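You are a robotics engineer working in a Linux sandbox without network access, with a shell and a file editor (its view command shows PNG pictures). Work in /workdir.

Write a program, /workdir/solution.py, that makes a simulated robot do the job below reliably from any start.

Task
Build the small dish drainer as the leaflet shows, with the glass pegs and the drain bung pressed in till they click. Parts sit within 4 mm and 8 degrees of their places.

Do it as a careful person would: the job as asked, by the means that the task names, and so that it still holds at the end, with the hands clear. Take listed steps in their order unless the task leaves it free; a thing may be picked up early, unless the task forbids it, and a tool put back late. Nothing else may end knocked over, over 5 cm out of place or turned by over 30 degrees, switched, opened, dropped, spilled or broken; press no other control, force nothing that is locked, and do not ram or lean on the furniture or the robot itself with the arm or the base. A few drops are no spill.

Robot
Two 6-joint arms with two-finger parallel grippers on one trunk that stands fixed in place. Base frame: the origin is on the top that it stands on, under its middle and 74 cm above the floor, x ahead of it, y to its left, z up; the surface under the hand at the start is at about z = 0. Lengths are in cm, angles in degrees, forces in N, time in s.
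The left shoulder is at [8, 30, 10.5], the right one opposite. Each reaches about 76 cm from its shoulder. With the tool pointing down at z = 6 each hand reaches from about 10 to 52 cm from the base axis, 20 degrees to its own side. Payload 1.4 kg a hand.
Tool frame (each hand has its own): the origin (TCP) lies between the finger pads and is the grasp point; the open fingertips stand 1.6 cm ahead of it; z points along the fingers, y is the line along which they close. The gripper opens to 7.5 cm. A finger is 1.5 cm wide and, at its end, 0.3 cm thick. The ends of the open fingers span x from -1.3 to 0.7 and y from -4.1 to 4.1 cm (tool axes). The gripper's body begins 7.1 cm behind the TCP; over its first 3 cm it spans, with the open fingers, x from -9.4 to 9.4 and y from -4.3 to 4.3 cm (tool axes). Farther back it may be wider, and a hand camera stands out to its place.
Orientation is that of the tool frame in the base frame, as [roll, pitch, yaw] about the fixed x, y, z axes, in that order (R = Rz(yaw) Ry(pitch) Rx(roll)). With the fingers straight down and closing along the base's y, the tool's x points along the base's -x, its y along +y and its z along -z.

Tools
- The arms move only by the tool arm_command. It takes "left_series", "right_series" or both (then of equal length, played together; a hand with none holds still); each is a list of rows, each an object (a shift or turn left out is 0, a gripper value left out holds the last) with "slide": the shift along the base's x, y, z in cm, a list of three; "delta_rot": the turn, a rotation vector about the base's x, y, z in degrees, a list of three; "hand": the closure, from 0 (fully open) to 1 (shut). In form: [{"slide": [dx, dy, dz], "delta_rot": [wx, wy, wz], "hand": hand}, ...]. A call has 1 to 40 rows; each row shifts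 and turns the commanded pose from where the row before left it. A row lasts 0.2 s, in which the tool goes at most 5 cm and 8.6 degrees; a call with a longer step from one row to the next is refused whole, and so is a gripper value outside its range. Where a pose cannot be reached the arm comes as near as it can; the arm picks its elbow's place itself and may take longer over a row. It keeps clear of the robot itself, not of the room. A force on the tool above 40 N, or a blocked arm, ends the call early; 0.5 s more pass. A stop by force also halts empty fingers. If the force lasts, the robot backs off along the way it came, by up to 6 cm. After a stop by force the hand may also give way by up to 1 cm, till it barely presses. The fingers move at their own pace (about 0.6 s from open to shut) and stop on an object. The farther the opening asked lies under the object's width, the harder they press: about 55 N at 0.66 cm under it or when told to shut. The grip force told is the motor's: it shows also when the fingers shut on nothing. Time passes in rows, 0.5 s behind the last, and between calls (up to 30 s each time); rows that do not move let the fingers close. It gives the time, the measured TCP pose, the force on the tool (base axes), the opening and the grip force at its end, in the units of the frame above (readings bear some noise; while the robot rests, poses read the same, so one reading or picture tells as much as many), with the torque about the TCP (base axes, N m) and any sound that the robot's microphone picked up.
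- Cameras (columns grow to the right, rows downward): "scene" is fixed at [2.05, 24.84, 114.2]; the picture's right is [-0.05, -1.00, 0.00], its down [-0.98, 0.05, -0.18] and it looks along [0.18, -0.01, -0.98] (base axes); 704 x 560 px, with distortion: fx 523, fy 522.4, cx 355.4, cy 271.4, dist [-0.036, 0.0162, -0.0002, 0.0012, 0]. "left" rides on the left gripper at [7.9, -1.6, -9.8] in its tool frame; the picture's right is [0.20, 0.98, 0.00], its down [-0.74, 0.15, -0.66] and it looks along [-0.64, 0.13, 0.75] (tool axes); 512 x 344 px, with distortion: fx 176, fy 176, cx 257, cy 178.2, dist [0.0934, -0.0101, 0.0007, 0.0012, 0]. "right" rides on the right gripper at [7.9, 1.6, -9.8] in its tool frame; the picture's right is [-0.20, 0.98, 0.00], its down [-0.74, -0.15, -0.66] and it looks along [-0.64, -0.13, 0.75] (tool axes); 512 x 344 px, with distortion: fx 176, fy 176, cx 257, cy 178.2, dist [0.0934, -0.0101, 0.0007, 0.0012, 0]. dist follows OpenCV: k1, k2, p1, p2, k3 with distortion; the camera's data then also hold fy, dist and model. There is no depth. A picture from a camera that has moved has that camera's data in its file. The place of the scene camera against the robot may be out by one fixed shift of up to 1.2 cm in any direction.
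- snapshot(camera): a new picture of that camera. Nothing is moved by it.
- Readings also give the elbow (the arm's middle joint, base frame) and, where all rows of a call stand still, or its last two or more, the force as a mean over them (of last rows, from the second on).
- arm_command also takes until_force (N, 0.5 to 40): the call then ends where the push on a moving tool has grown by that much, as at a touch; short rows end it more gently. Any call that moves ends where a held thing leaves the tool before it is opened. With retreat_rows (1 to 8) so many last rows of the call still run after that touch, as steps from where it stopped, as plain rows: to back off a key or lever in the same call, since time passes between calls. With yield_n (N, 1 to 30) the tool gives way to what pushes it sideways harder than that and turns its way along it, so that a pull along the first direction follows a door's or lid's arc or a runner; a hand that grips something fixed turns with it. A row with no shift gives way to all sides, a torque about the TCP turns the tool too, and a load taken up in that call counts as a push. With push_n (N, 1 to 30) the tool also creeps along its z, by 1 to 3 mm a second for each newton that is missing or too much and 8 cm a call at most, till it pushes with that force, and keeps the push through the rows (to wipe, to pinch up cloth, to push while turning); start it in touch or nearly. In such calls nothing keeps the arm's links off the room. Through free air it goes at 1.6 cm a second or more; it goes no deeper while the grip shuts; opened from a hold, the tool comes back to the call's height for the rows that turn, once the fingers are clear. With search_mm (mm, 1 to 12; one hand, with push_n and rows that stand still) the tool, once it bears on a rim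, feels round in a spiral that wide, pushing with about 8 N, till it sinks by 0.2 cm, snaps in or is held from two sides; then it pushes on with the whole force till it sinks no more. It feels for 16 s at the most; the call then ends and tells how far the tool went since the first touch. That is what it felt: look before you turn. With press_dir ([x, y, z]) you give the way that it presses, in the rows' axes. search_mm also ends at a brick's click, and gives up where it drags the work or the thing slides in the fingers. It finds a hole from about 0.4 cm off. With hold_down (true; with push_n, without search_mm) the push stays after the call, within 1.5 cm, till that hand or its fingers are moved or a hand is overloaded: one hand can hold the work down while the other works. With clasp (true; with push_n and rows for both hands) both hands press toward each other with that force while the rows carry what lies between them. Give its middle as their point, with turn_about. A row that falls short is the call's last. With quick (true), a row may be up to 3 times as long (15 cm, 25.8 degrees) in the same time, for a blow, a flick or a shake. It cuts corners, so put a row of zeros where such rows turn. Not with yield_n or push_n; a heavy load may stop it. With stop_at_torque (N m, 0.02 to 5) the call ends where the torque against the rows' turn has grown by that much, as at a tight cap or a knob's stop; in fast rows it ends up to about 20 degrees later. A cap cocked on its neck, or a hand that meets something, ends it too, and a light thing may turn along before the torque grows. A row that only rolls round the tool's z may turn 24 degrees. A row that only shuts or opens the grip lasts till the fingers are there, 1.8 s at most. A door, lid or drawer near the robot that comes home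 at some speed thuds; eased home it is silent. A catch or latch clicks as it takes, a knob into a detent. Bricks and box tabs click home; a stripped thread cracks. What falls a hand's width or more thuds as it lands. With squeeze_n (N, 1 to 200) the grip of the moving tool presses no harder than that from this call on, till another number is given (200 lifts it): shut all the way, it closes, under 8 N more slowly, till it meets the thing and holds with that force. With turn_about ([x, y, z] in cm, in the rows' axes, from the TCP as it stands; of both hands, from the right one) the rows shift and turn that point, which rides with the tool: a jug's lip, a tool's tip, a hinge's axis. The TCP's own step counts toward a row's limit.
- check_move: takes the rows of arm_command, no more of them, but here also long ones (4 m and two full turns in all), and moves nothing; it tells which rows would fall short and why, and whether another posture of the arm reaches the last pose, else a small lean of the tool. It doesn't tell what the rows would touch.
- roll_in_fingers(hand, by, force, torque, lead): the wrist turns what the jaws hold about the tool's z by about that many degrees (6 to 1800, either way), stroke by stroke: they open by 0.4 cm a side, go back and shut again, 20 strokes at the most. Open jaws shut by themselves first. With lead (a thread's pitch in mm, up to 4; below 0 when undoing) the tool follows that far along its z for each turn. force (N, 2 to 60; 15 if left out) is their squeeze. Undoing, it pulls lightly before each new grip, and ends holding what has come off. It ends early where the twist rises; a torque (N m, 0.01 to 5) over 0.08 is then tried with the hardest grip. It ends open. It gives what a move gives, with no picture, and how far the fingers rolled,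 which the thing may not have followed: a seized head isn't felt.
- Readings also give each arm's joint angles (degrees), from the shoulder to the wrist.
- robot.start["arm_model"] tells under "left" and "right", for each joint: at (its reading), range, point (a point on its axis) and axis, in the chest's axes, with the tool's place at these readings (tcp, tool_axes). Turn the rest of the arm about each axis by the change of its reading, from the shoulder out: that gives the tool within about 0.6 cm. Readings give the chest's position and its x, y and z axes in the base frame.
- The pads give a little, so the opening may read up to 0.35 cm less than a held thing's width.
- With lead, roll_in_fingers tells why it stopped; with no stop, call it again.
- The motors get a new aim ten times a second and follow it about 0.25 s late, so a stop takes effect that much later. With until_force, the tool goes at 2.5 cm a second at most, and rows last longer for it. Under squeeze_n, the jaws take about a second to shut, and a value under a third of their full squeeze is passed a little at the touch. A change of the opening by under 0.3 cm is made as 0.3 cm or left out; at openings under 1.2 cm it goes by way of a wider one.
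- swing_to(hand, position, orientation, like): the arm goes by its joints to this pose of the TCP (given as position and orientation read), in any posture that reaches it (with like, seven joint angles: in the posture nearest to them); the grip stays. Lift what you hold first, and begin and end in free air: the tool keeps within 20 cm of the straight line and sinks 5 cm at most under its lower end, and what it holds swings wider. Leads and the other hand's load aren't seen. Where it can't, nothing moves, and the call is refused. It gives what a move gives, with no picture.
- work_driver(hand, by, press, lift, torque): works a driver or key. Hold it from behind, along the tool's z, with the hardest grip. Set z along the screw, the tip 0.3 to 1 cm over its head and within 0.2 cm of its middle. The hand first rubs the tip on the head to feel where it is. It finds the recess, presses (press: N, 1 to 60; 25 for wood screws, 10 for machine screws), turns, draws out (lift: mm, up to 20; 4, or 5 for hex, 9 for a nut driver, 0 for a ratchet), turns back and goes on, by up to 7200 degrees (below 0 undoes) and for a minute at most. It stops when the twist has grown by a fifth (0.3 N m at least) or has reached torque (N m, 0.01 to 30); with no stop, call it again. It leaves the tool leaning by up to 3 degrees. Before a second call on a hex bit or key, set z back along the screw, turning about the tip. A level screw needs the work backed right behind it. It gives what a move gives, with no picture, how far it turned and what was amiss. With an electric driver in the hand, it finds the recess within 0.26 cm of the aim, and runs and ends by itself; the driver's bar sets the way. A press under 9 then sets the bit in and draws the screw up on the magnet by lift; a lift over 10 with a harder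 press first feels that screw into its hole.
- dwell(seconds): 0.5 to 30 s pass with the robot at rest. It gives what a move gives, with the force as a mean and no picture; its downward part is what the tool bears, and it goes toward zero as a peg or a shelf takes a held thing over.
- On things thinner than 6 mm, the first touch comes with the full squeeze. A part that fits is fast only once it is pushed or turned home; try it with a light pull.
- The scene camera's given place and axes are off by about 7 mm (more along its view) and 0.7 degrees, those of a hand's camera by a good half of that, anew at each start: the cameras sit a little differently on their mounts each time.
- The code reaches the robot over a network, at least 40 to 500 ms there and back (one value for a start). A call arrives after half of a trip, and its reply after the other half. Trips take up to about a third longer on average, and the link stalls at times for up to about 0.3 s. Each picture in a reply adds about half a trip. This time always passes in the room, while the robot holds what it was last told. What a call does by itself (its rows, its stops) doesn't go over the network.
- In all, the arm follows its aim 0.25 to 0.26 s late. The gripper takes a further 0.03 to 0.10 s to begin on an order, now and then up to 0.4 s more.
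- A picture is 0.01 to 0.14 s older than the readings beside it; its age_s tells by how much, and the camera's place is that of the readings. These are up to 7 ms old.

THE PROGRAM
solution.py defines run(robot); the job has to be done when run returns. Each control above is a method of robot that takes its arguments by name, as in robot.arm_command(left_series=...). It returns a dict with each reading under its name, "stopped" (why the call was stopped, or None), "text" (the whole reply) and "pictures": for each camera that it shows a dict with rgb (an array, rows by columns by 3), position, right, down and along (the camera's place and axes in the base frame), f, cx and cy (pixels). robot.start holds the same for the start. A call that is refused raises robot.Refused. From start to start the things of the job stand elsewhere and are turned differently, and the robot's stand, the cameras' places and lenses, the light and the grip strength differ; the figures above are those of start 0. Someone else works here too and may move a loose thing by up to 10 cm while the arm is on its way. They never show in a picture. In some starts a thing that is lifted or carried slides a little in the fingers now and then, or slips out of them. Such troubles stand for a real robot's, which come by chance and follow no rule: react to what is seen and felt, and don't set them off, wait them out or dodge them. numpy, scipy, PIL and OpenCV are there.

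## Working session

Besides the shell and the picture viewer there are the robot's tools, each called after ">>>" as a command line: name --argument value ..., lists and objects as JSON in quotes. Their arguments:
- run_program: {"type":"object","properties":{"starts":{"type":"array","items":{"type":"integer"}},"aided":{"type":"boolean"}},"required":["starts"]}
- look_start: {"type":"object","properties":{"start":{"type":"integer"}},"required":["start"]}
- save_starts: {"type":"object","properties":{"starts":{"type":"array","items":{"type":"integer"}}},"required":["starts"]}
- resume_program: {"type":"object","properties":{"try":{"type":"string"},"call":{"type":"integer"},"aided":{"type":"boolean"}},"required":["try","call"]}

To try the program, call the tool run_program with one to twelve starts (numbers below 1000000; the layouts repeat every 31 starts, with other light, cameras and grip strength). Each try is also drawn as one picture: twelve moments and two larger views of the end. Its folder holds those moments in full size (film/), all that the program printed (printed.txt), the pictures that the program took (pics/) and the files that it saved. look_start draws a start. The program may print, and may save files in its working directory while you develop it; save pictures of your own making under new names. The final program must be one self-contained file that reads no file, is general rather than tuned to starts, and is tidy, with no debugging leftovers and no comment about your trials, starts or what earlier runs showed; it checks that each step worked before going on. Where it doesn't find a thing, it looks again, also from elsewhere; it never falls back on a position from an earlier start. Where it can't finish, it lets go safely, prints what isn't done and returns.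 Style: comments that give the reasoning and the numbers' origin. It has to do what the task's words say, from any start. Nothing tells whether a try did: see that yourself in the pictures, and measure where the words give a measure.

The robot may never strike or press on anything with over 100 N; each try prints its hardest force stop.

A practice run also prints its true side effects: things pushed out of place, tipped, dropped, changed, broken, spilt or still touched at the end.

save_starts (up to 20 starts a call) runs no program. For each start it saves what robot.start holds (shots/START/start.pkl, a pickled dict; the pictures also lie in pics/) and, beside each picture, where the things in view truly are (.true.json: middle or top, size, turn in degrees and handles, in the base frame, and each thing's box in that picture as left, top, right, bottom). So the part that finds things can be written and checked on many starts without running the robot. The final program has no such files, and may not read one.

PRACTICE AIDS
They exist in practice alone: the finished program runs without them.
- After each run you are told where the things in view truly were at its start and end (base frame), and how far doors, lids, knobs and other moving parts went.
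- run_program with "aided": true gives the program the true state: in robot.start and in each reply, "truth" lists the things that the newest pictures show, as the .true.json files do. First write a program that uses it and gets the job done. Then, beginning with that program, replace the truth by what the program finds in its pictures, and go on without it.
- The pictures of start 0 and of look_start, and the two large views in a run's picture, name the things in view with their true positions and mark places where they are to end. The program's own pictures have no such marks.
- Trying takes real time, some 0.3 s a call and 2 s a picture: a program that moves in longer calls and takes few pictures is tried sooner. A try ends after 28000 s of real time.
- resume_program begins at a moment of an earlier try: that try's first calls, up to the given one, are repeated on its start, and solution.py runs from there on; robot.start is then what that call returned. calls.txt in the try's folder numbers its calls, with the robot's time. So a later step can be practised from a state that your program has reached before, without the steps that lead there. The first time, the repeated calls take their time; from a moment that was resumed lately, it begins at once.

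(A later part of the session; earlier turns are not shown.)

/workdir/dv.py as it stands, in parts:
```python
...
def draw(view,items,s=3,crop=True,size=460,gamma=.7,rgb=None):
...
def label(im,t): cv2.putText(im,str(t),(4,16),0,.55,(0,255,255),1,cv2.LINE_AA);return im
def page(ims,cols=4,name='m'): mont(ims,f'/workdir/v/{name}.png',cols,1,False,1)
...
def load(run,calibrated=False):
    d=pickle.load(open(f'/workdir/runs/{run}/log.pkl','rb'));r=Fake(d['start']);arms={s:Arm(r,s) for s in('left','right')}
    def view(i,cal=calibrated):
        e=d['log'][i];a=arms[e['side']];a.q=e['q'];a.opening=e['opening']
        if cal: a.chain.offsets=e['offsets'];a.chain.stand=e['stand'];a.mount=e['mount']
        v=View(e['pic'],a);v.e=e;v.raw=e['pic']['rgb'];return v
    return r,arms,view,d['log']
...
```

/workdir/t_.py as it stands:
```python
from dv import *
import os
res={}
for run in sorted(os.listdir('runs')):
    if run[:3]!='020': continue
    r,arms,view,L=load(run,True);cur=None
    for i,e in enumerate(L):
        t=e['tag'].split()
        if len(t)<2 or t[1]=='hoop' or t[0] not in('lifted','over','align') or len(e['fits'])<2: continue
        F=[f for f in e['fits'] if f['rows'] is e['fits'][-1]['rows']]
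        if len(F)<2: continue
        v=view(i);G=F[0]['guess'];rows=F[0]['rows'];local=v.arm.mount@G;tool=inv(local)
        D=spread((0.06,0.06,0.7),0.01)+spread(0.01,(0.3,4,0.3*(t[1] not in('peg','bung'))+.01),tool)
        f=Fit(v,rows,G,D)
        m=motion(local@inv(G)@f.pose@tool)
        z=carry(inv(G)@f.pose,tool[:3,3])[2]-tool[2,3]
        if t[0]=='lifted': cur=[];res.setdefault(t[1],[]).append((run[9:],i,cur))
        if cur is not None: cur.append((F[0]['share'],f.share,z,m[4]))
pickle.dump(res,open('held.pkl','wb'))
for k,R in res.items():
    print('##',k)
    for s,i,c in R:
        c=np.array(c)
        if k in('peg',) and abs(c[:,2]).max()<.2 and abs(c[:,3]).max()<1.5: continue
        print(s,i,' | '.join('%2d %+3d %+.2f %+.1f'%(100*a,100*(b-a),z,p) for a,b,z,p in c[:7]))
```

```bash
cd /workdir && cat dv.py t.sh sayv.sh dig.py part.sh sub.py; cat src/ex7.py 2>/dev/null || cat ex7.py; ls; ls runs | tail -30
```

```text
# offline helpers on top of the program's own classes
import pickle,glob,sys
import numpy as np,cv2
np.set_printoptions(precision=2,suppress=True,linewidth=200)
for f in sorted(glob.glob('/workdir/src/[1-9]_*.py')): exec(compile(open(f).read(),f,'exec'))
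from mont import mont
def draw(view,items,s=3,crop=True,size=460,gamma=.7,rgb=None):
    im=(255*((view.rgb if rgb is None else rgb)[:,:,::-1].clip(0,255)/255.)**gamma).astype(np.uint8);U=[]
    for o,T in items:
        at,n,seen,J=view.trace(getattr(o,'rows',o),T);U.append(at[seen])
    A=np.vstack(U+[np.zeros((0,2))])
    if crop is True and len(A):
        lo=A.min(0)-8;hi=A.max(0)+8;c=(lo+hi)/2;s=size/max(hi-lo);W=H=size
    elif crop and crop is not True:
        c=np.array(crop[:2]);s=size/crop[2];W=H=size
    else: c=np.array([256,125]);W,H=int(512*s),int(250*s)
    M=np.array([[s,0,W/2-c[0]*s],[0,s,H/2-c[1]*s]]);im=cv2.warpAffine(im,M,(W,H),flags=cv2.INTER_CUBIC)
    for u,col in zip(U,[(0,0,255),(0,255,255),(255,0,255),(255,255,0)]*9):
        for p in u@M[:,:2].T+M[:,2]: cv2.circle(im,(int(p[0]*16),int(p[1]*16)),13,col,-1,cv2.LINE_AA,4)
    return im
def label(im,t): cv2.putText(im,str(t),(4,16),0,.55,(0,255,255),1,cv2.LINE_AA);return im
def page(ims,cols=4,name='m'): mont(ims,f'/workdir/v/{name}.png',cols,1,False,1)
class Fake:
    def __init__(s,start): s.start=start
def load(run,calibrated=False):
    d=pickle.load(open(f'/workdir/runs/{run}/log.pkl','rb'));r=Fake(d['start']);arms={s:Arm(r,s) for s in('left','right')}
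    def view(i,cal=calibrated):
        e=d['log'][i];a=arms[e['side']];a.q=e['q'];a.opening=e['opening']
        if cal: a.chain.offsets=e['offsets'];a.chain.stand=e['stand'];a.mount=e['mount']
        v=View(e['pic'],a);v.e=e;v.raw=e['pic']['rgb'];return v
    return r,arms,view,d['log']
def truth(s):
    import json
    o={}
    for f in glob.glob(f'/workdir/shots/{s%31}/pics/*.true.json'):
        for t in json.load(open(f))['things']:
            if t['centre'] not in [u['centre'] for u in o.get(t['name'],[])]: o.setdefault(t['name'],[]).append(t)
    return o
def fits(run,ids,crop=None,size=460,cols=4,which=None,gamma=.7,bare=False):
    r,arms,view,L=load(run,True);o=[]
    for i in ids:
        v=view(i);F=v.e['fits'];F=F if which is None else [F[k] for k in which if -len(F)<=k<len(F)]
        o.append(label(draw(v,[] if bare else [(f['rows'],f['pose']) for f in F],size/512,crop or False,size,gamma,v.raw),f"{i} {v.e['tag']}"))
    page(o,cols)
def shapefit(obs,make,p0,sd,iters=6,quiet=False):
    """obs: list of (view, T_cam_from_obj guess, doubt 6x6, keep(rows)->mask or None); make(p)->rows. Per-view pose + shared shape."""
    p0=np.array(p0,float);p=p0.copy();sd=np.array(sd,float);n=len(p);xs=[np.zeros(6) for _ in obs]
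    for it in range(iters):
        reach=4 if it<2 else 3 if it<4 else 2
        rows=make(p);D=[]
        for k in range(n):
            q=p.copy();q[k]+=1e-4;D.append(make(q))
        N=n+6*len(obs);H=np.zeros((N,N));g=np.zeros(N);H[:n,:n]=np.diag(sd**-2.);g[:n]=-(p-p0)/sd**2;sh=[]
        for i,(v,G,C,keep) in enumerate(obs):
            T=G@pose(*xs[i].reshape(2,3));at,nr,seen,J=v.trace(rows,T)
            if keep is not None: seen&=keep(rows)
            Jp=np.stack([((v.trace(d,T)[0]-at)*nr).sum(1)/1e-4 if len(d)==len(rows) else 0*at[:,0] for d in D],1)[seen]
            steps,st=v.contrast(at[seen],nr[seen],rows[seen,KIND],reach)
            l,m,r=st[:,:-2],st[:,1:-1],st[:,2:];pk=(m>l)&(m>=r)&(m>.5);me=pk*np.sqrt(np.maximum(m,0))*np.exp(-(steps[1:-1]/reach)**2)
            k=np.arange(len(m)),me.argmax(1);l,m,r=l[k],m[k],r[k];off=steps[1:-1][k[1]]+(r-l)/np.maximum(8*m-4*(l+r),1e-6)
            w=pk[k]*np.clip(m/2,0,1)/(1+(3*off/reach)**2)/.5
            A=np.zeros((len(off),N));A[:,:n]=Jp;sl=slice(n+6*i,n+6*i+6);A[:,sl]=J[seen];Ci=inv(C+1e-9*np.eye(6))
            H+=A.T*w@A;g+=A.T@(w*off);H[sl,sl]+=Ci;g[sl]-=Ci@xs[i];sh.append(np.mean((w>.3)&(abs(off)<1)))
        d=np.linalg.solve(H,g);p+=d[:n]
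        for i in range(len(obs)):xs[i]=xs[i]+d[n+6*i:n+6*i+6]
    if not quiet:
        with np.printoptions(precision=3): print('p',p,'\nsd',np.sqrt(np.diag(inv(H))[:n]))
        print('share',np.array(sh))
    return p,[G@pose(*x.reshape(2,3)) for (v,G,C,k),x in zip(obs,xs)]
def rect(e,c,half,kind,wall,corner,n,radius=0):
    for s in(-1,1):
        a,b=half
        e.add(c+np.c_[np.linspace(corner-a,a-corner,n[0]),np.full(n[0],s*b),np.zeros(n[0])],-s*X,kind,face=wall*s*Y,radius=radius)
        e.add(c+np.c_[np.full(n[1],s*a),np.linspace(corner-b,b-corner,n[1]),np.zeros(n[1])],s*Y,kind,face=wall*s*X,radius=radius)
def seg(e,a,b,n,kind,**m):
    a,b=np.array(a,float),np.array(b,float);e.add(a+(np.arange(n)[:,None]+.5)/n*(b-a),unit(b-a),kind,**m)
def named(P,f): return lambda p:f(type('G',(),dict(zip(P,p))))
def run_fit(obs,P,SD,f,iters=8):
    mk=named(P,f);p,Ts=shapefit(obs,mk,list(P.values()),[SD.get(k,.3) for k in P],iters)
    print(' '.join('%s %.2f'%(k,x) for k,x in zip(P,p)));return mk(p),Ts
#!/bin/bash
# runs stdin as a dev script with dv loaded
cd /workdir; rm -f v/m.png; (echo "from dv import *"; cat) > t_.py; python3 t_.py
#!/bin/bash
# compact view of a run's say.txt
sed 's/\[ */[/g; s/ *\]/]/g; s/  */ /g; s/\([[ -]\)0\./\1./g; s/-\.\([] ]\)/0\1/g; s/; the commanded pose now lies.*//' /workdir/runs/$1/say.txt
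#!/usr/bin/env python3
import sys,re,subprocess,glob
for run in sum((sorted(glob.glob('/workdir/runs/'+a+('*' if '_' not in a else ''))) for a in sys.argv[1:]),[]):
    run=run.split('/')[-1]
    t=subprocess.run(['/workdir/sayv.sh',run],capture_output=True,text=True).stdout
    line=[]
    for blk in t.split('== ')[1:]:
        name=blk.split('\n')[0].split();ev=[]
        v=re.search(r' v(\d+) ',blk)
        for m in re.finditer(r'SLID|RUB|SEARCH \w+|REFOUND|TROUBLE [^\n]*|left the tool|placed (\S+) (\d+) (\[[^\]]*\])|NOTE [^\n]*|cal \w+',blk):
            s=m.group(0)
            if s.startswith('placed'):
                z=float(m.group(3).strip('[]').split()[2].replace('-.','-0.') if m.group(3).strip('[]').split()[2]!='.' else 0)
                if float(m.group(1))>=.7 and z<.25: continue
                s='placed %s/%s z%.2f'%(m.group(1),m.group(2),z)
            ev.append({'SLID':'S','RUB':'~'}.get(s,'<'+s.replace('TROUBLE ','!').replace('NOTE ','')[:70]+'>'))
        n=blk.count('PECK')
        line.append(name[0][0]+str(n)+(''.join(ev)+('@c%s/v%s'%(name[2],v.group(1) if v else '') if n>6 or any(len(e)>1 or e=='S' for e in ev) else '')))
    print('#',run,' '.join(line))
#!/bin/bash
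# part.sh RUN KIND [from] [to]: compact log of these blocks
./sayv.sh $1 | awk -v k="$2" -v a="${3:-1}" -v b="${4:-99}" '/^== /{on=0; if($2==k){n++; on=(n>=a&&n<=b)}} on' | sed -E "s/stopped in row.*asked//; s/ L[0-9.]+//g; s/ x \[[^]]*\]//; s/ raw \[[^]]*\]//; s/, 'press_dir': \[0, 0, -1\]//" | grep -v "^ >.*until_force': 4} *$" | cut -c1-${W:-230}
def sub(f,a,b,n=1):
    import glob
    f=glob.glob(f'/workdir/src/{f}_*.py')[0] if isinstance(f,int) else f
    s=open(f).read(); assert a in s,(f,a); assert n==0 or s.count(a)==n,(f,a,s.count(a)); open(f,'w').write(s.replace(a,b))
def between(f,a,b,new):
    import glob
    f=glob.glob(f'/workdir/src/{f}_*.py')[0] if isinstance(f,int) else f
    s=open(f).read(); i=s.index(a); j=s.index(b,i+1) if b else len(s); open(f,'w').write(s[:i]+new+s[j:])

class Ex(Job):
    def build(self):
        self.survey()
        def pick(parts, way):
            return max((part for part in parts if part not in self.seated),
                       key=lambda part: -99 if part.root.local is None else part.pose[:3, 3] @ way)
        for y in (9, 0):
            self.install(pick(self.rails, Y), flat(-4.5, y, 0, FLOOR))
        for x in HOLES[:4]:
            self.install(pick(self.hoops, X), flat(x - 4.5, 4.5, 90, FLOOR))
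Job = Ex
T1.pkl
T2.pkl
T3.pkl
__pycache__
arm1.py
base0.py
base1.py
base2.py
build.sh
cal009.pkl
cal1.py
ctl1.py
devlib.py
dig.py
downs.py
dv.py
ex1.py
ex2.py
ex3.py
ex4.py
ex5.py
ex6.py
ex7.py
fing.pkl
fing0.py
fing1.py
geo0.py
gridv.py
held.pkl
kin.py
mont.py
part.sh
pics
pk.py
runs
sayv.sh
shots
show.py
solution.py
src
src_014
src_016
start0
sub.py
t.sh
t_.py
tdet.py
tplan.py
ttray.py
v
vis0.py
zoom.py
016_start26
016_start3
016_start30
016_start4
016_start6
016_start7
016_start8
017_start0
017_start12
017_start2
017_start3
017_start30
017_start7
018_start2
019_start0
019_start2
019_start26
019_start7
020_start0
020_start12
020_start15
020_start16
020_start20
020_start26
020_start3
020_start30
020_start4
020_start5
020_start8
020_start9
```

```bash
cd /workdir && ./t.sh <<'E'
o=[]
for run in ('020_start20','020_start8'):
    r,arms,view,L=load(run,True)
    ids=[i for i,e in enumerate(L) if e['tag']=='fallen']
    ids=[ids[0]-1]+ids
    print(run,ids,[L[i]['tag'] for i in ids])
    for i in ids:
        v=view(i); o.append(label(draw(v,[],1.25,False,gamma=.8,rgb=v.raw),f"{run} {i} {v.e['tag']}"))
    for t in L[ids[2]]['truth'] or []:
        if 'hoop' in t['name'] or 'cup' in t['name']: print(t)
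page(o,3)
E
```

```text
020_start20 [56, 57, 58, 59, 60, 61] ['shut hoop', 'fallen', 'fallen', 'fallen', 'fallen', 'fallen']
{'name': 'plate hoop', 'centre': [16.7, 61.1, 5.1], 'size': [0.6, 9.8, 9.4], 'yaw': 3.0, 'tilt': 0, 'foot_top_z': [0.4, 9.8]}
{'name': 'plate hoop', 'centre': [20.1, 61.3, 5.1], 'size': [0.6, 9.8, 9.4], 'yaw': 3.0, 'tilt': 0, 'foot_top_z': [0.4, 9.8]}
{'name': 'plate hoop', 'centre': [23.5, 61.5, 5.1], 'size': [0.6, 9.8, 9.4], 'yaw': 3.0, 'tilt': 0, 'foot_top_z': [0.4, 9.8]}
{'name': 'plate hoop', 'centre': [26.8, 61.7, 5.1], 'size': [0.6, 9.8, 9.4], 'yaw': 3.0, 'tilt': 0, 'foot_top_z': [0.4, 9.8]}
{'name': 'plate hoop', 'centre': [30.0, 43.2, 5.5], 'size': [0.6, 9.8, 9.4], 'yaw': -89.0, 'tilt': 3, 'foot_top_z': [0.8, 10.2]}
{'name': 'plate hoop', 'centre': [30.0, 46.4, 5.5], 'size': [0.6, 9.8, 9.4], 'yaw': -89.0, 'tilt': 0, 'foot_top_z': [0.8, 10.2]}
{'name': 'cutlery cup', 'centre': [16.9, 6.6, 4.3], 'size': [5.6, 11.0, 8.5], 'yaw': -95.0, 'tilt': 0, 'foot_top_z': [0.0, 8.5]}
{'name': 'cup divider', 'centre': [23.9, -7.1, 5.7], 'size': [4.9, 0.4, 10.5], 'yaw': -111.0, 'tilt': 0, 'foot_top_z': [0.4, 10.9]}
020_start8 [91, 92, 93, 94, 95, 96] ['lifted cup', 'fallen', 'fallen', 'fallen', 'fallen', 'fallen']
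{'name': 'plate hoop', 'centre': [30.0, 26.1, 5.5], 'size': [0.6, 9.8, 9.4], 'yaw': -92.0, 'tilt': 0, 'foot_top_z': [0.8, 10.2]}
{'name': 'plate hoop', 'centre': [30.1, 29.5, 5.5], 'size': [0.6, 9.8, 9.4], 'yaw': -91.0, 'tilt': 0, 'foot_top_z': [0.8, 10.2]}
{'name': 'plate hoop', 'centre': [30.2, 32.9, 5.5], 'size': [0.6, 9.8, 9.4], 'yaw': -91.0, 'tilt': 0, 'foot_top_z': [0.8, 10.2]}
{'name': 'plate hoop', 'centre': [30.3, 36.3, 5.5], 'size': [0.6, 9.8, 9.4], 'yaw': -91.0, 'tilt': 0, 'foot_top_z': [0.8, 10.2]}
{'name': 'plate hoop', 'centre': [30.4, 39.7, 5.5], 'size': [0.6, 9.8, 9.4], 'yaw': -91.0, 'tilt': 0, 'foot_top_z': [0.8, 10.2]}
{'name': 'plate hoop', 'centre': [30.5, 43.1, 5.5], 'size': [0.6, 9.8, 9.4], 'yaw': -91.0, 'tilt': 0, 'foot_top_z': [0.8, 10.2]}
{'name': 'plate hoop', 'centre': [30.5, 46.5, 5.5], 'size': [0.6, 9.8, 9.4], 'yaw': -92.0, 'tilt': 0, 'foot_top_z': [0.8, 10.2]}
{'name': 'cutlery cup', 'centre': [21.7, 4.6, 4.3], 'size': [5.6, 11.0, 8.5], 'yaw': -72.0, 'tilt': 0, 'foot_top_z': [0.0, 8.5]}
{'name': 'cup divider', 'centre': [28.0, -6.9, 5.7], 'size': [4.9, 0.4, 10.5], 'yaw': -99.0, 'tilt': 0, 'foot_top_z': [0.4, 10.9]}
```

View /workdir/v/m.png

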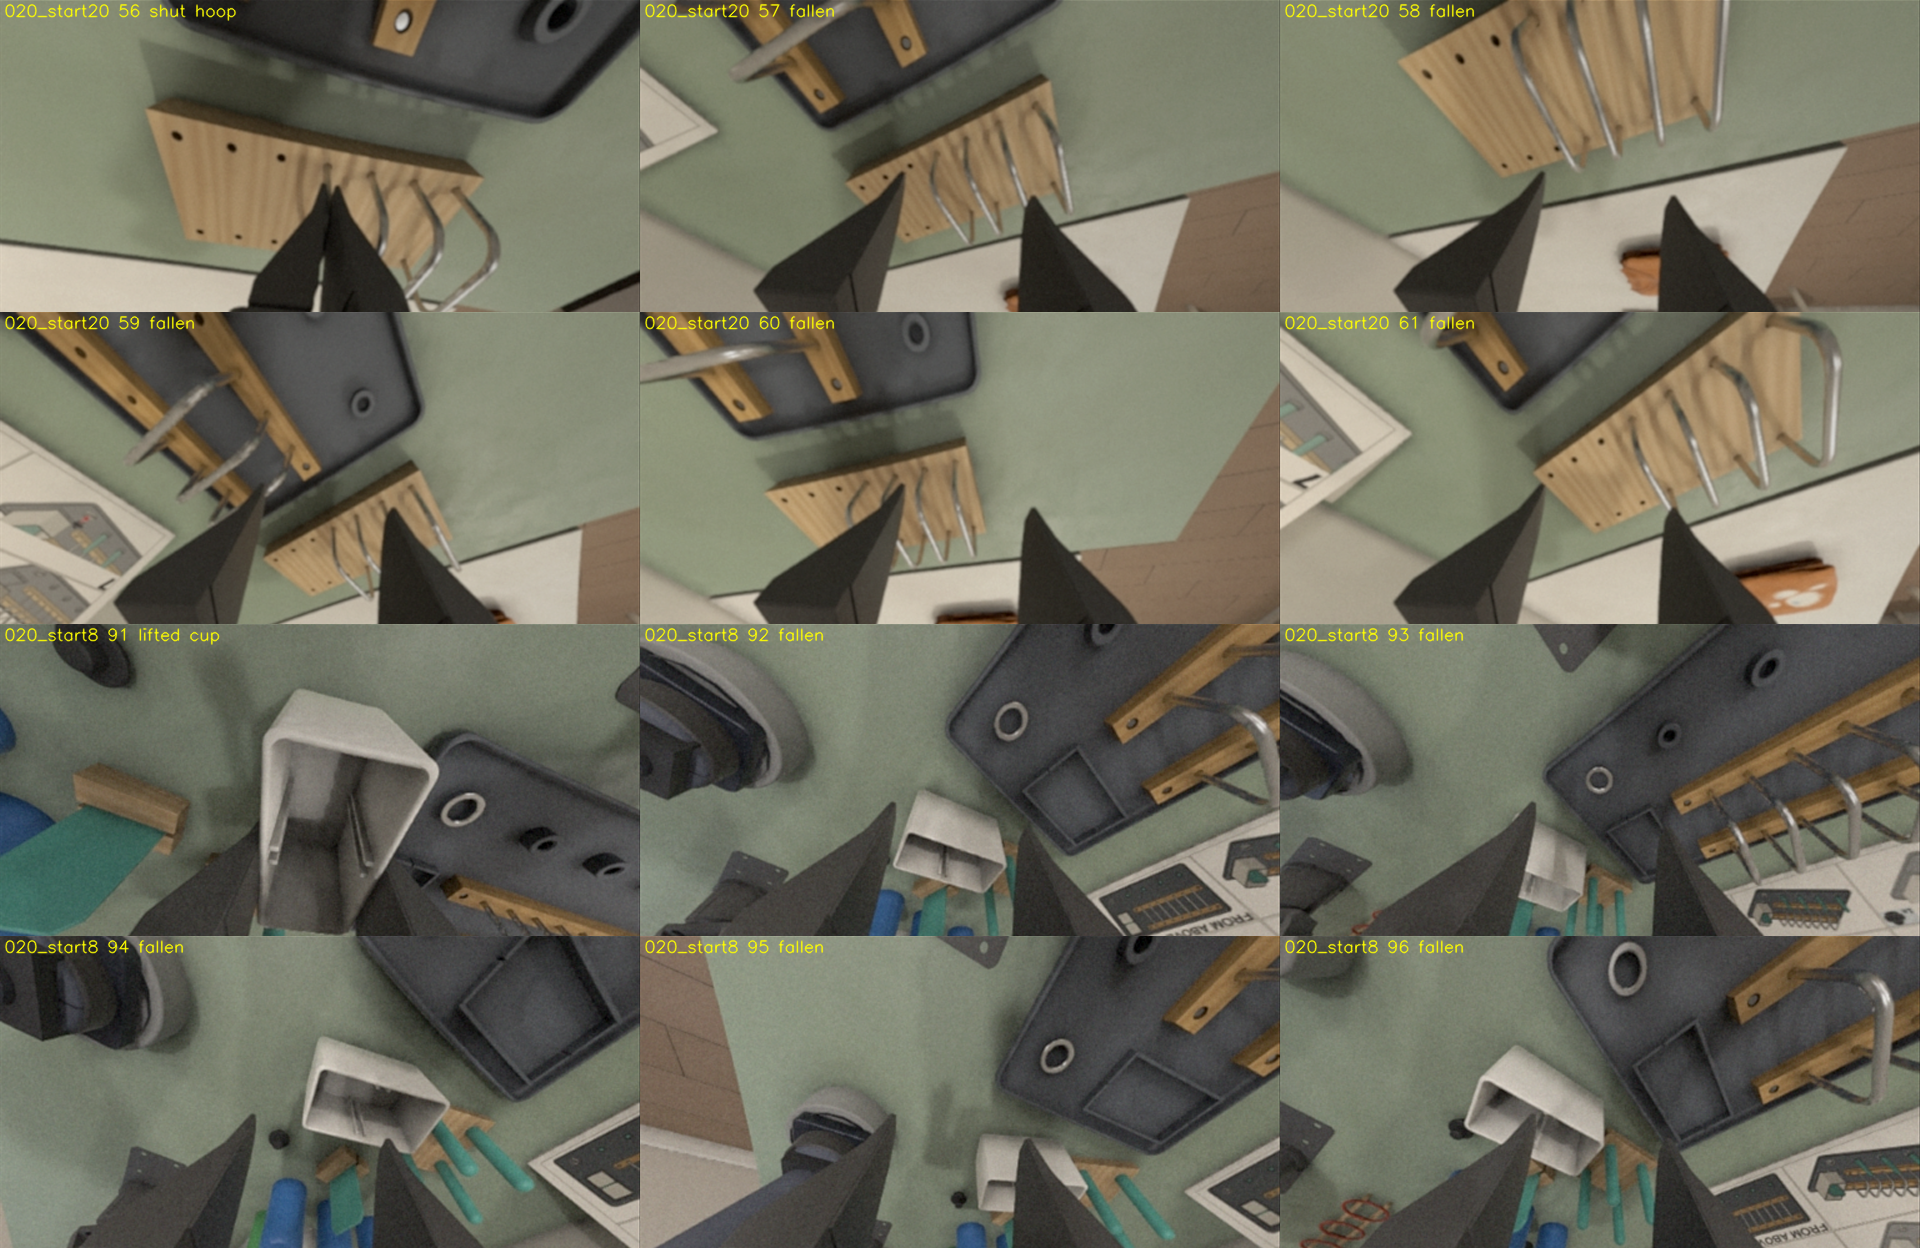

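```bash
cd /workdir && ./dig.py 020 | cut -c1-420; W=200 ./part.sh 020_start0 divider | head -40
```

```text
# 020_start0 r1 r1 h2 h2 h1 h1 h1 h1 h1 c2 d10<placed .63/46 z-0.20>@c301/v91 p2 p1S@c407/v110 p1 p1 b1
# 020_start12 r1 r2~ h1 h1 h1 h1 h1 h1 h1<placed .76/88 z0.27>@c240/v75 c0<!the cup is not at its place>@c266/v83 c3<SEARCH cup>S~@c273/v86 d11<placed .64/47 z-0.75><not home>@c310/v94 d0<placed .65/46 z-0.59><not home>@c383/v105 d0<not home>@c403/v110 d0 p1 p1S@c469/v128 p1 p1<placed .87/79 z0.32>@c525/v144 b0<!the fingers shut to 2.62 cm on the bung>@c553/v152 b0<!the fingers shut to 2.62 cm on the bung>@c564/v154 
# 020_start15 r2~ r1 h1 h1 h3 h1 h1 h6<early .39>@c220/v67 h1 c2 d8<placed .69/45 z-0.25>@c322/v92 p1S@c380/v102 p1 p1 p1 b0<!the fingers shut to 2.62 cm on the bung>@c492/v134 b0<!the fingers shut to 2.62 cm on the bung>@c503/v136 b0<!the fingers shut to 2.62 cm on the bung>@c514/v138 b1
# 020_start16 r2~<not home>@c22/v11 r0<not home>@c61/v19 r0<not home>@c81/v24 r0<not home>@c102/v29
# 020_start20 r1 r2 h3 h10<early 1.15><placed .68/88 z0.36>@c115/v35 h2 h0<DROPPED 227>@c217/v54
# 020_start26 r1 r0<!the rail is not at its place>@c48/v19 r2<SEARCH rail>@c60/v23 h1 h1 h1 h1 h1 h1 h1 c4~S~@c272/v87 d3<cal right>@c315/v100 p2<placed .90/78 z0.26>@c359/v108 p1<not home>@c394/v116 p0<placed .90/78 z0.36>@c419/v124 p1 p1 b0<!the fingers met something on their way down>@c491/v145 b1
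# 020_start3 r2~ r1 h11@c83/v27 h1 h1 h1 h1<placed .75/88 z0.29>@c235/v62 h1 h1<placed .77/88 z0.31>@c288/v78 c2<SEARCH cup>~@c313/v87 d5<!the base is not at its place>@c346/v95 d0<SEARCH base><!the base is not at its place>@c391/v105 d0<SEARCH base>@c411/v111 p1 p1 p1 p1S@c511/v140 b1
# 020_start30 r1 r4S~~@c48/v19 h2 h1 h2 h8<early .40>@c178/v52 h2 h1 h1 c1 d1 p1 p1 p1 p1<placed .88/78 z0.29>@c464/v126 b1
# 020_start4 r1 r2~ h2 h1 h1<placed .81/88 z0.25>@c139/v43 h1 h1 h11<early .55>@c217/v67 h1 c2 d3 p1 p1 p1 p11S@c468/v126 b1
# 020_start5 r0<!the fingers met something on their way down>@c22/v11 r0<!the fingers shut to 1.76 cm on the rail>@c38/v14 r0<!the rail is not at its place>@c50/v16 r0<SEARCH rail><!the rail is not at its place>@c54/v20
# 020_start8 r1 r2~<not home>@c48/v19 r0 h1 h1 h2 h1 h1 h1 h1 c0<DROPPED 294>@c282/v88
# 020_start9 r1 r1 h1 h1 h1 h1 h1 h1<placed .84/88 z0.34>@c206/v67 h14<early 1.43>@c231/v75 c2 d16<early .33><not home>@c346/v95 d0<not home>@c441/v108 d0<placed .55/49 z-0.96><not home>@c461/v113 d0<placed .61/49 z-0.96><not home>@c481/v118
== divider 0 301
 v91 divider stand .99 108 [-.26 .25 .31 .4 .44 -.26] v92 divider stand .99 116 [-.15 .21 .2 .45 .28 -.05]
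 v93 divider stand 1.00 92 [-.2 .07 .28 .03 .34 .54] shut .31 [-.06 .03 -.04 -.41 .02 -.31] axis [.11 -.29 -.95] [59.98 23.54 82.15 60.3 85.17 -6.27]
 held 1.00 1.00 52 [.02 .08 -.01 .44 . -.21] [.02 .08 -.02 .41 .43 -.15]0.31 [-1.6 2. -1.7]
 v95 base .83 90 [.22 .36 -.06 .01 .03 -1.02] site .97 94 [-.31 -.3 -.01 . -.01 .94] held .87 .87 52 [-.01 .05 0 .16 .03 -.05] [-.21 .04 -.04 .18 1.03 -.04]
 v96 base .97 40 [-.08 . -.06 -.03 .12 .13] site .97 120 [-.32 -.37 .02 .01 0 .98] held .75 .77 52 [-.04 .07 .01 .24 .12 .03] [-.36 .03 -.01 .11 1.73 -.04] off [-.54 .06 10.38 -4.87 1.92 .17]
 v97 base .97 59 [-.04 -.03 -.05 -.03 .12 .03] site .97 123 [-.34 -.37 .03 . 0 1.01] held .73 .71 52 [-.03 .06 .01 .16 .05 .05] [-.16 .05 .01 .21 .31 -.01] off [.02 -.14 9.6 -2.27 .7 .75]
 PECK [. .] [-.06 .13 7.76 -1.77 .92 .37] [-2.5 1. -1.7] .31
 PECK [. .] [.26 .21 8.18 .12 -.41 .13] [-1.1 -.3 .7] .31
 PECK [. .] [-.04 .25 7.7 .65 .09 -.2] [-2.4 1.2 -1.7] .31
 v98 base .92 64 [.02 .01 -.01 -.03 .06 -.09] site .96 122 [-.36 -.34 .03 .01 0 .92] held .90 .92 52 [-.01 .08 .01 .3 .02 -.08] [-.06 .07 .03 .34 .02 -.1] off [-.2 .12 8.79 -.96 .88 -.5]
 PECK [. .] [.01 .31 7.65 .42 -.01 .] [-.1 .9 1.6] .31
 PECK [. .] [-.06 .21 7.65 .51 -.02 -.33] [-2.5 .2 -1.3] .31
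 PECK [. .] [-.06 .02 7.61 .32 .07 -.18] [-2.4 2. -2.6] .31
 v99 base .95 62 [.06 .01 -.02 -.01 .07 -.18] site .98 123 [-.36 -.35 .04 .01 -.01 .98] held .83 .85 52 [-.02 .09 .01 .37 .08 -.14] [-.21 .07 .06 .3 1.09 -.2] off [-.18 -.16 9.01 -1.08 .82 -.41]
 PECK [.04 .04] [.1 .2 7.64 .41 .07 .16] [-1.9 -.3 -.5] .31
 PECK [.04 .04] [.07 .18 7.67 .7 -.03 -.04] [-2.6 .8 -1.5] .31
 PECK [.04 .04] [.09 .2 7.67 .31 .07 .09] [-2.2 -.2 -.3] .31
 v100 base .91 66 [-.07 0 -.02 .01 .11 .03] site .96 124 [-.36 -.37 .02 .01 -.01 1.02] held .94 .94 52 [-.03 .09 .01 .34 .09 -.15] [-.19 .07 .04 .32 .81 -.21] off [-.03 .01 8.84 -.93 .7 -.07]
 PECK [.04 .04] [0 .07 6.45 .79 .02 -.1] [2.9 -1.7 1.4] .31
 >371 t742 l p [33.87 16.63 10.38] z [.01 -.32 -.95] F [-1.4 .5 2.4] op .31 {'until_force': 5}  
 DOWN [-.22 . .1 -.1 .56 -.45]
 v101 base .84 69 [-.07 .12 -.05 -.04 .03 -.13] placed .63 46 [.17 -.08 -.2 .09 .73 -.23]
```

```bash
cd /workdir && for s in 0 12 15 9 3 26 4 30; do echo "## $s"; ./sayv.sh 020_start$s | awk '/^== /{on=($2=="divider"&&$3==0)} on' | grep -E "PECK|DOWN|site" | sed -E 's/.*(base [^ ]+ [0-9]+ \[[^]]*\] site [^]]*\]).*/  \1/; s/^( L[0-9.]+)*( L[0-9.]+) PECK (\[[^]]*\]) (\[[^]]*\]).*/\2 \3 \4/' | uniq | cut -c1-110 | awk '/base/{n++; if(n>2) next} 1'; done
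```

```text
## 0
  base .83 90 [.22 .36 -.06 .01 .03 -1.02] site .97 94 [-.31 -.3 -.01 . -.01 .94]
  base .97 40 [-.08 . -.06 -.03 .12 .13] site .97 120 [-.32 -.37 .02 .01 0 .98]
 PECK [. .] [-.06 .13 7.76 -1.77 .92 .37] [-2.5 1. -1.7] .31
 PECK [. .] [.26 .21 8.18 .12 -.41 .13] [-1.1 -.3 .7] .31
 PECK [. .] [-.04 .25 7.7 .65 .09 -.2] [-2.4 1.2 -1.7] .31
 PECK [. .] [.01 .31 7.65 .42 -.01 .] [-.1 .9 1.6] .31
 PECK [. .] [-.06 .21 7.65 .51 -.02 -.33] [-2.5 .2 -1.3] .31
 PECK [. .] [-.06 .02 7.61 .32 .07 -.18] [-2.4 2. -2.6] .31
 PECK [.04 .04] [.1 .2 7.64 .41 .07 .16] [-1.9 -.3 -.5] .31
 PECK [.04 .04] [.07 .18 7.67 .7 -.03 -.04] [-2.6 .8 -1.5] .31
 PECK [.04 .04] [.09 .2 7.67 .31 .07 .09] [-2.2 -.2 -.3] .31
 L0.12 [.04 .04] [0 .07 6.45 .79 .02 -.1]
 DOWN [-.22 . .1 -.1 .56 -.45]
## 12
  base .97 92 [.14 -.21 -.01 -.19 -.1 -.07] site .75 122 [-.07 -.23 .03 .01 . .41]
  base .99 78 [.04 -.11 .02 -.15 -.07 .23] site .89 128 [-.12 -.08 .02 . .01 -.08]
 PECK [. .] [0 -.11 7.59 .62 .17 .17] [-2. .1 -1.2] .29
 PECK [-.04 .] [-.07 -.11 7.6 -.14 .56 -.06] [-2.7 1.9 -1.6] .29
 PECK [-.04 .] [.02 -.07 7.61 -.24 .37 .18] [-2. .4 -1.1] .29
 PECK [-.08 .] [-.01 -.04 7.58 -.33 .58 .27] [-2.7 .3 -1.8] .29
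 PECK [-.12 .] [-.02 -.03 7.56 -.24 .38 .35] [-2.5 1.1 -1.5] .29
 PECK [-.12 .04] [-.03 .04 7.55 -.42 -.02 -.08] [-2.3 1.3 -1.8] .29
 PECK [-.04 .16] [.21 .01 8.09 -.34 .04 -.02] [-2.9 2.2 -2.4] .29
 PECK [-.08 -.16] [-.13 -.05 7.59 -.44 .06 -.08] [-2.2 1.6 -1.6] .29
 PECK [-.16 .08] [.15 .25 8.12 .13 -.04 .02] [-1.8 -.1 -2.5] .29
 PECK [-.12 .08] [.1 .19 8.19 -.02 .39 .03] [.6 -.5 2.7] .31
 L0.07 [.12 .12] [.16 -.17 6.63 -.11 0 .18]
 DOWN [.08 -.25 .59 -.3 -.1 .06]
## 15
  base .92 93 [.03 -.1 -.09 -.15 -.11 -.09] site .96 112 [-.11 -.04 . 0 0 .16]
  base .94 64 [.2 .14 -.1 .08 -.04 -.84] site .99 127 [-.36 -.13 .01 -.01 -.01 .71]
 PECK [. .] [.11 .23 8.18 -.61 -.21 .36] [-.1 -.2 2.2] .3
 PECK [. .] [.07 .07 8.17 .26 -.07 -.16] [2.2 -.4 3.8] .3
 PECK [. .] [-.05 -.07 8.17 -.04 .01 -.05] [-2.3 .6 -.4] .3
 PECK [.04 .04] [.1 -.04 8.13 .27 -.09 .08] [-2.8 -.3 -1.1] .3
 PECK [.04 .] [-.31 -.14 7.64 .14 .21 -.09] [-2.7 1. -2.] .3
 PECK [.04 .] [.09 -.05 8.14 -.01 -.39 .19] [1.9 -1.4 4.] .3
 PECK [.08 -.04] [-.26 0 7.64 .21 .31 -.11] [-2.2 .4 -.8] .3
 L0.09 [.08 -.04] [-.27 -.18 6.4 .22 .31 -.21]
 DOWN [-.26 .02 .08 -.18 .78 -.08]
## 9
  base 1.00 91 [.19 .06 -.06 -.1 -.06 .12] site .99 119 [-.05 -.15 . . 0 .08]
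  base .98 61 [.05 -.07 -.03 -.11 -.13 .14] site .95 126 [-.05 -.05 0 .01 -.01 -.25]
 PECK [. .] [-.23 -.13 7.6 .19 .26 .13] [-1.8 .8 -2.6] .3
 PECK [. .] [.02 -.03 8. -.11 -.04 -.18] [-1.3 1.6 -2.] .3
 PECK [-.04 .] [.01 .02 8.12 -.09 -.14 .02] [-1.1 .7 -1.3] .3
 PECK [-.04 -.04] [-.06 .12 8.12 -.19 .1 .14] [.4 -.1 3.3] .3
 PECK [. -.08] [-.12 -.07 8.16 0 .2 .08] [-1.7 1.1 -1.9] .3
 PECK [-.04 -.04] [.03 -.05 8.12 -.1 .11 .21] [-2.7 . -2.2] .3
 PECK [-.04 -.08] [-.04 .05 8.16 .03 -.13 .02] [-2.4 .9 -1.8] .3
 PECK [-.08 .16] [.23 -.02 8.15 -.18 .09 .09] [-.9 1.5 -1.9] .3
 PECK [-.12 .12] [.18 .09 8.14 -.07 .08 .25] [-2.5 .8 -1.4] .3
 PECK [-.04 -.16] [-.17 -.04 8.13 -.2 .16 .14] [-3.2 1.7 -1.8] .3
 PECK [.16 .] [.07 -.3 8.15 -.22 -.03 .25] [-2.5 .2 -.9] .3
 PECK [.16 -.04] [-.09 -.28 8.16 -.22 .38 -.15] [-1.7 2. -1.3] .3
 PECK [-.16 .08] [.15 .14 8.19 -.09 .36 .33] [-2. 1. -2.2] .3
 PECK [-.12 -.16] [-.09 .1 8.16 -.09 -.15 -.08] [-3. 1.2 -.8] .3
 PECK [.12 .12] [.12 -.26 8.43 -.29 -.03 .09] [-1.3 1.8 -1.6] .3
 L0.03 [.12 -.04] [-.03 -.12 6.55 .04 -.28 .08]
 DOWN [-.07 -.07 .89 -.53 -.08 .04]
## 3
  base .92 90 [.34 -.18 .01 -.14 -.18 .33] site .86 111 [.02 -.18 . . .01 .27]
  base 1.00 38 [.07 -.09 .05 -.11 -.09 .11] site .94 122 [.01 -.12 -.01 .01 .02 .02]
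 PECK [. .] [.02 .17 7.62 -.65 .42 .16] [-2.6 .2 -2.6] .29
 PECK [. .] [-.04 .01 7.59 .01 .02 -.35] [-2. .9 -.8] .29
 PECK [.04 .] [-.14 -.08 7.6 .3 .02 -.24] [-2.7 .5 -1.6] .29
 PECK [.04 .04] [.06 -.01 7.59 .29 -.22 .03] [-2.1 -.1 -.9] .29
 L0.06 [.08 .] [-.11 -.19 6.31 .39 -.02 -.1]
 DOWN [-.2 -.12 .03 -.28 .18 -.39]
## 26
  base .88 345 [-.12 -.12 -.03 .1 -.06 .18] site .99 121 [.09 -.02 . .01 -.01 -.02]
  base .91 308 [.12 .15 .03 . -.04 -.35] site .99 126 [.1 -.13 .01 .01 0 .39]
 PECK [. .] [-.48 .33 8.13 .71 .71 -.13] [1.9 3. 5.2] .32
 PECK [. .] [. -.08 7.66 -.15 -.1 -.13] [-1.5 -2. -1.3] .32
 L0.06 [-.04 .] [.11 -.03 6.65 -.06 -.09 -.01]
 DOWN [.01 .02 .04 -.16 -.19 -.04]
## 4
  base .99 94 [.34 .07 -.04 -.01 -.08 -.01] site 1.00 122 [-.06 .01 .01 . . .05]
  base 1.00 50 [-.03 -.09 -.06 -.09 -.03 .36] site 1.00 124 [-.09 .1 .01 . 0 -.31]
 PECK [. .] [-.22 .06 7.68 .51 .16 -.08] [-1.9 2. -1.5] .31
 PECK [. .] [.06 -.12 8.12 -.48 -.16 .27] [-1.9 2. -1.5] .31
 L0.10 [. .] [.03 -.03 6.54 -.08 .02 .07]
 DOWN [-.05 -.06 .07 -.25 .23 .23]
## 30
  base .95 94 [.17 .21 -.06 -.05 -.16 .] site .97 111 [-.09 -.07 0 . . -.13]
  base .96 57 [.05 -.05 -.02 -.15 -.11 .12] site .98 126 [-.12 .02 -.02 .01 0 -.57]
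 L0.14 [. .] [-.03 .2 6.32 -.38 .41 .23]
 DOWN [-.08 -.01 .06 -.48 .41 -.04]
```

```bash
cd /workdir && f(){ echo "## $1 $2"; ./sayv.sh 020_start$1 | awk -v k=$2 '/^== /{on=0; if($2=="hoop"){n++; on=(n==k)}} on' | grep -E "PECK|DOWN|early" | sed -E 's/.*PECK (\[[^]]*\]) \[([^ ]*) ([^ ]*) ([^ ]*) ([^ ]*) ([^ ]*) ([^ ]*)\].*/(\2 \3 z\4 p\6)/' | tr '\n' ' '; echo; }; f 20 2; f 3 1; f 4 6; f 9 7; f 30 4; f 15 6; f 15 3; echo; cat runs/020_*/say.txt | awk '/^== /{on=($2=="hoop")} on' | grep PECK | sed -E 's/.*PECK \[[^]]*\] \[ *[^ ]+ +[^ ]+ +([^ ]+) .*/\1/' | python3 -c "
import sys,numpy as np
z=np.array([float(l) for l in sys.stdin]);print(*zip(*[np.histogram(z,np.arange(0,3.4,.1))[1].round(1).tolist(),np.histogram(z,np.arange(0,3.4,.1))[0].tolist()]))"
```

```text
## 20 2
(-.27 . z2.91 p.45) NOTE early 1.15 (.09 -.13 z1.67 p-.27) (-.04 -.1 z1.69 p-.22) (-.09 .02 z1.63 p.06) (-.05 -.04 z1.61 p.15) (.12 .07 z1.56 p-.45) (.16 .1 z1.55 p-.11) (.06 .18 z1.46 p-.17) (-.11 .06 z1.59 p-.12) (.11 .1 z.78 p-.03)  DOWN [. .03 -.18 .21 -.13 .02] 
## 3 1
(.05 -.05 z1.36 p.16) (-.25 -.02 z1.34 p.06) (-.01 .09 z1.34 p.16) (-.1 .05 z1.33 p.24) (.02 -.05 z1.36 p.05) (.04 -.09 z1.39 p-.25) (.29 .12 z1.28 p.12) (.21 .19 z1.26 p-.08) (0 -.11 z1.28 p.12) (.13 .11 z1.29 p-.01) (-.14 -.09 z.74 p.19)  DOWN [-.1 .01 -.06 -.02 .19 -.06] 
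## 4 6
(.03 -.16 z2.34 p-.13) NOTE early .55 (.1 .18 z1.76 p.15) (.28 .03 z1.64 p-.45) (-.04 -.07 z1.53 p.29) (.22 .04 z1.55 p-.34) (.03 .05 z1.42 p-.04) (-.2 -.05 z1.28 p.23) (.02 -.13 z1.27 p.04) (.18 .07 z1.2 p-.07) (.09 .13 z1.13 p-.33) (-.22 .07 z.76 p.37)  DOWN [-.08 -.03 -.1 .11 .26 .36] 
## 9 7
(-.21 .09 z3.22 p.13) NOTE early 1.43 (-.14 .03 z1.64 p.04) (-.03 .06 z1.63 p-.16) (-.09 -.05 z1.66 p-.01) (-.07 -.06 z1.66 p-.01) (.02 .03 z1.67 p-.12) (.03 -.06 z1.63 p-.04) (.09 .01 z1.64 p-.14) (-.14 .09 z1.66 p.24) (.04 .18 z1.58 p-.05) (-.01 -.13 z1.56 p.16) (.05 .04 z1.6 p-.04) (.02 -.09 z1.61 p.2) (.31 -.03 z.72 p-.4)  DOWN [.3 .04 -.15 .16 -.5 .03] 
## 30 4
(-.09 .03 z2.19 p-.13) NOTE early .40 (.03 . z1.71 p.07) (.03 -.1 z1.63 p-.13) (-.01 .1 z1.55 p.02) (-.17 -.22 z1.43 p.11) (-.08 -.06 z1.3 p.21) (. .17 z1.3 p.39) (.15 .05 z.63 p-.11)  DOWN [.13 .04 -.21 .1 -.21 .] 
## 15 6
(-.18 -.02 z2.17 p.26) NOTE early .39 (.11 -.05 z1.68 p-.16) (-.03 .01 z1.56 p-.05) (.21 .1 z1.59 p-.4) (.38 .02 z1.08 p-.8) (-.06 -.05 z.75 p.09)  DOWN [-.02 .06 -.16 -.05 .19 -.26] 
## 15 3
(.15 .06 z1.91 p-.28) (.17 -.02 z1.62 p-.3) (-.04 -.03 z.73 p-.1)  DOWN [-.04 .05 -.25 -.03 -.1 -.22] 

(0.0, 0) (0.1, 0) (0.2, 0) (0.3, 0) (0.4, 0) (0.5, 2) (0.6, 8) (0.7, 18) (0.8, 19) (0.9, 19) (1.0, 1) (1.1, 2) (1.2, 6) (1.3, 8) (1.4, 3) (1.5, 15) (1.6, 21) (1.7, 3) (1.8, 1) (1.9, 1) (2.0, 0) (2.1, 2) (2.2, 0) (2.3, 1) (2.4, 0) (2.5, 0) (2.6, 0) (2.7, 0) (2.8, 0) (2.9, 1) (3.0, 0) (3.1, 0) (3.2, 1)
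```

```bash
cd /workdir && cp -r src src_020 && cat tplan.py; ./t.sh <<'E'
r,arms,view,L=load('020_start5',True)
a=arms['left']; print(a.told.low,a.told.high,a.told.home)
for i in range(11,17): print(i,L[i]['tag'],L[i]['q'],L[i]['offsets'])
E
./sayv.sh 020_start5 | awk '/^== /{n++} n==1' | cut -c1-260 | head -14
```

```text
from tdet import *
for s in eval(sys.argv[1]):
    S,V,T,W,tray=setup(s);K=kit(S);a=V[0].arm;o=[];t0=time.time()
    for t in K:S.find(V,t,tray[:3,3],50)
    B=S.things[0];P=lambda k:[t for t in S.things if t.kind is k]
    seq=list(zip(K[:2],[flat(-4.5,y,0,FLOOR) for y in(9,0)]))+list(zip(sorted(P(hoop_kind),key=lambda t:t.pose[0,3]),[flat(-4.5-x,4.5,90,.8) for x in HOLES]))+[(K[3],flat(15,4.5,0,FLOOR)),(P(divider_kind)[0],flat(15,4.5,0,1.05))]+list(zip(P(peg_kind),[flat(x,y,0,.8) for x,y,z in SOCKETS]))+[(K[-1],flat(15,-7.5,0,.7))]
    for p,seat in seq:
        if p.root.local is None: continue
        try:
            arm,g,goal=plan(S,[(0,a)],p,tray@seat);A=p.pose@g;G=goal@g
            o.append('%s %d/%d>%d t%d'%(p.kind.name[:3],a.chain.solve(A)[0][5],yaw_of(A@pose(turn=180*Y)),yaw_of(G@pose(turn=180*Y)),np.degrees(np.arccos(-A[2,2].clip(-1,1)))))
        except Trouble as e:o.append(p.kind.name+' FAIL');goal=tray@seat
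        p.parent=B;p.local=inv(tray)@goal
    print(s,', '.join(o),'%.0fs'%(time.time()-t0))
[-148.  -88.    2.  -88.    2. -118.] [173. 118. 175.  88. 178. 118.] [ 0.25 24.6  75.02 79.97 89.48  0.79]
11 hover rail [-29.88  44.81  33.92  83.57  99.86  57.96] [-0.57  0.74 -0.21  2.64 -1.23 -0.92]
12 near rail [-33.45  62.62  23.84  83.58 100.45  57.48] [-0.57  0.74 -0.21  2.64 -1.23 -0.92]
13 near rail [-33.44  64.69  21.09  83.45  99.9   55.54] [-0.57  0.74 -0.21  2.64 -1.23 -0.92]
14 hover rail [-30.24  47.09  30.39  85.47  99.75  58.57] [-0.57  0.74 -0.21  2.64 -1.23 -0.92]
15 near rail [-33.48  64.02  20.66  83.6  100.32  57.35] [-0.57  0.74 -0.21  2.64 -1.23 -0.92]
16 hover rail [-29.9   44.99  33.31  85.73 100.85  58.73] [-0.57  0.74 -0.21  2.64 -1.23 -0.92]
== rail 0 22
 v11 rail .99 115 [.26 -.21 .16 -.03 -.29 .23] v12 rail 1.00 117 [.26 -.21 .35 0 -.28 -.13] L2.70 >30 t88 l p [47.84 56.27 4.91] z [.01 .17 -.98] F [2.4 1.8 -.4] op 3.43 ['left hand out of reach, approached as far as the arm can: row 4 (row 4: joint 4 at its e
 L0.97 L0.78 v13 rail .92 152 [.17 .13 .32 .54 -.14 .21] >33 t94 l p [47.37 56.12 5.02] z [. .16 -.99] F [2.9 1.9 .3] op 3.43 ['left hand out of reach, approached as far as the arm can: row 2 (row 2: joint 4 at its end (1 is at the shoulder); short by .8 cm an
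 L1.27 L0.15 >35 t98 l p [48.38 56.88 5.26] z [.03 .19 -.98] F [-2.1 -.8 -2.5] op 3.43 ['left hand out of reach, approached as far as the arm can: row 2 (row 2: joint 4 at its end (1 is at the shoulder); short by .9 cm and 1.0 degrees)']
 L0.70 >36 t101 l p [46.77 56.07 3.79] z [-.03 .14 -.99] F [-4.3 -2.6 -.7] op 3.43 {'until_force': 14} stopped in row 10 (left hand): the force on the tool changed by as much as was asked 

TROUBLE the fingers met something on their way down
```

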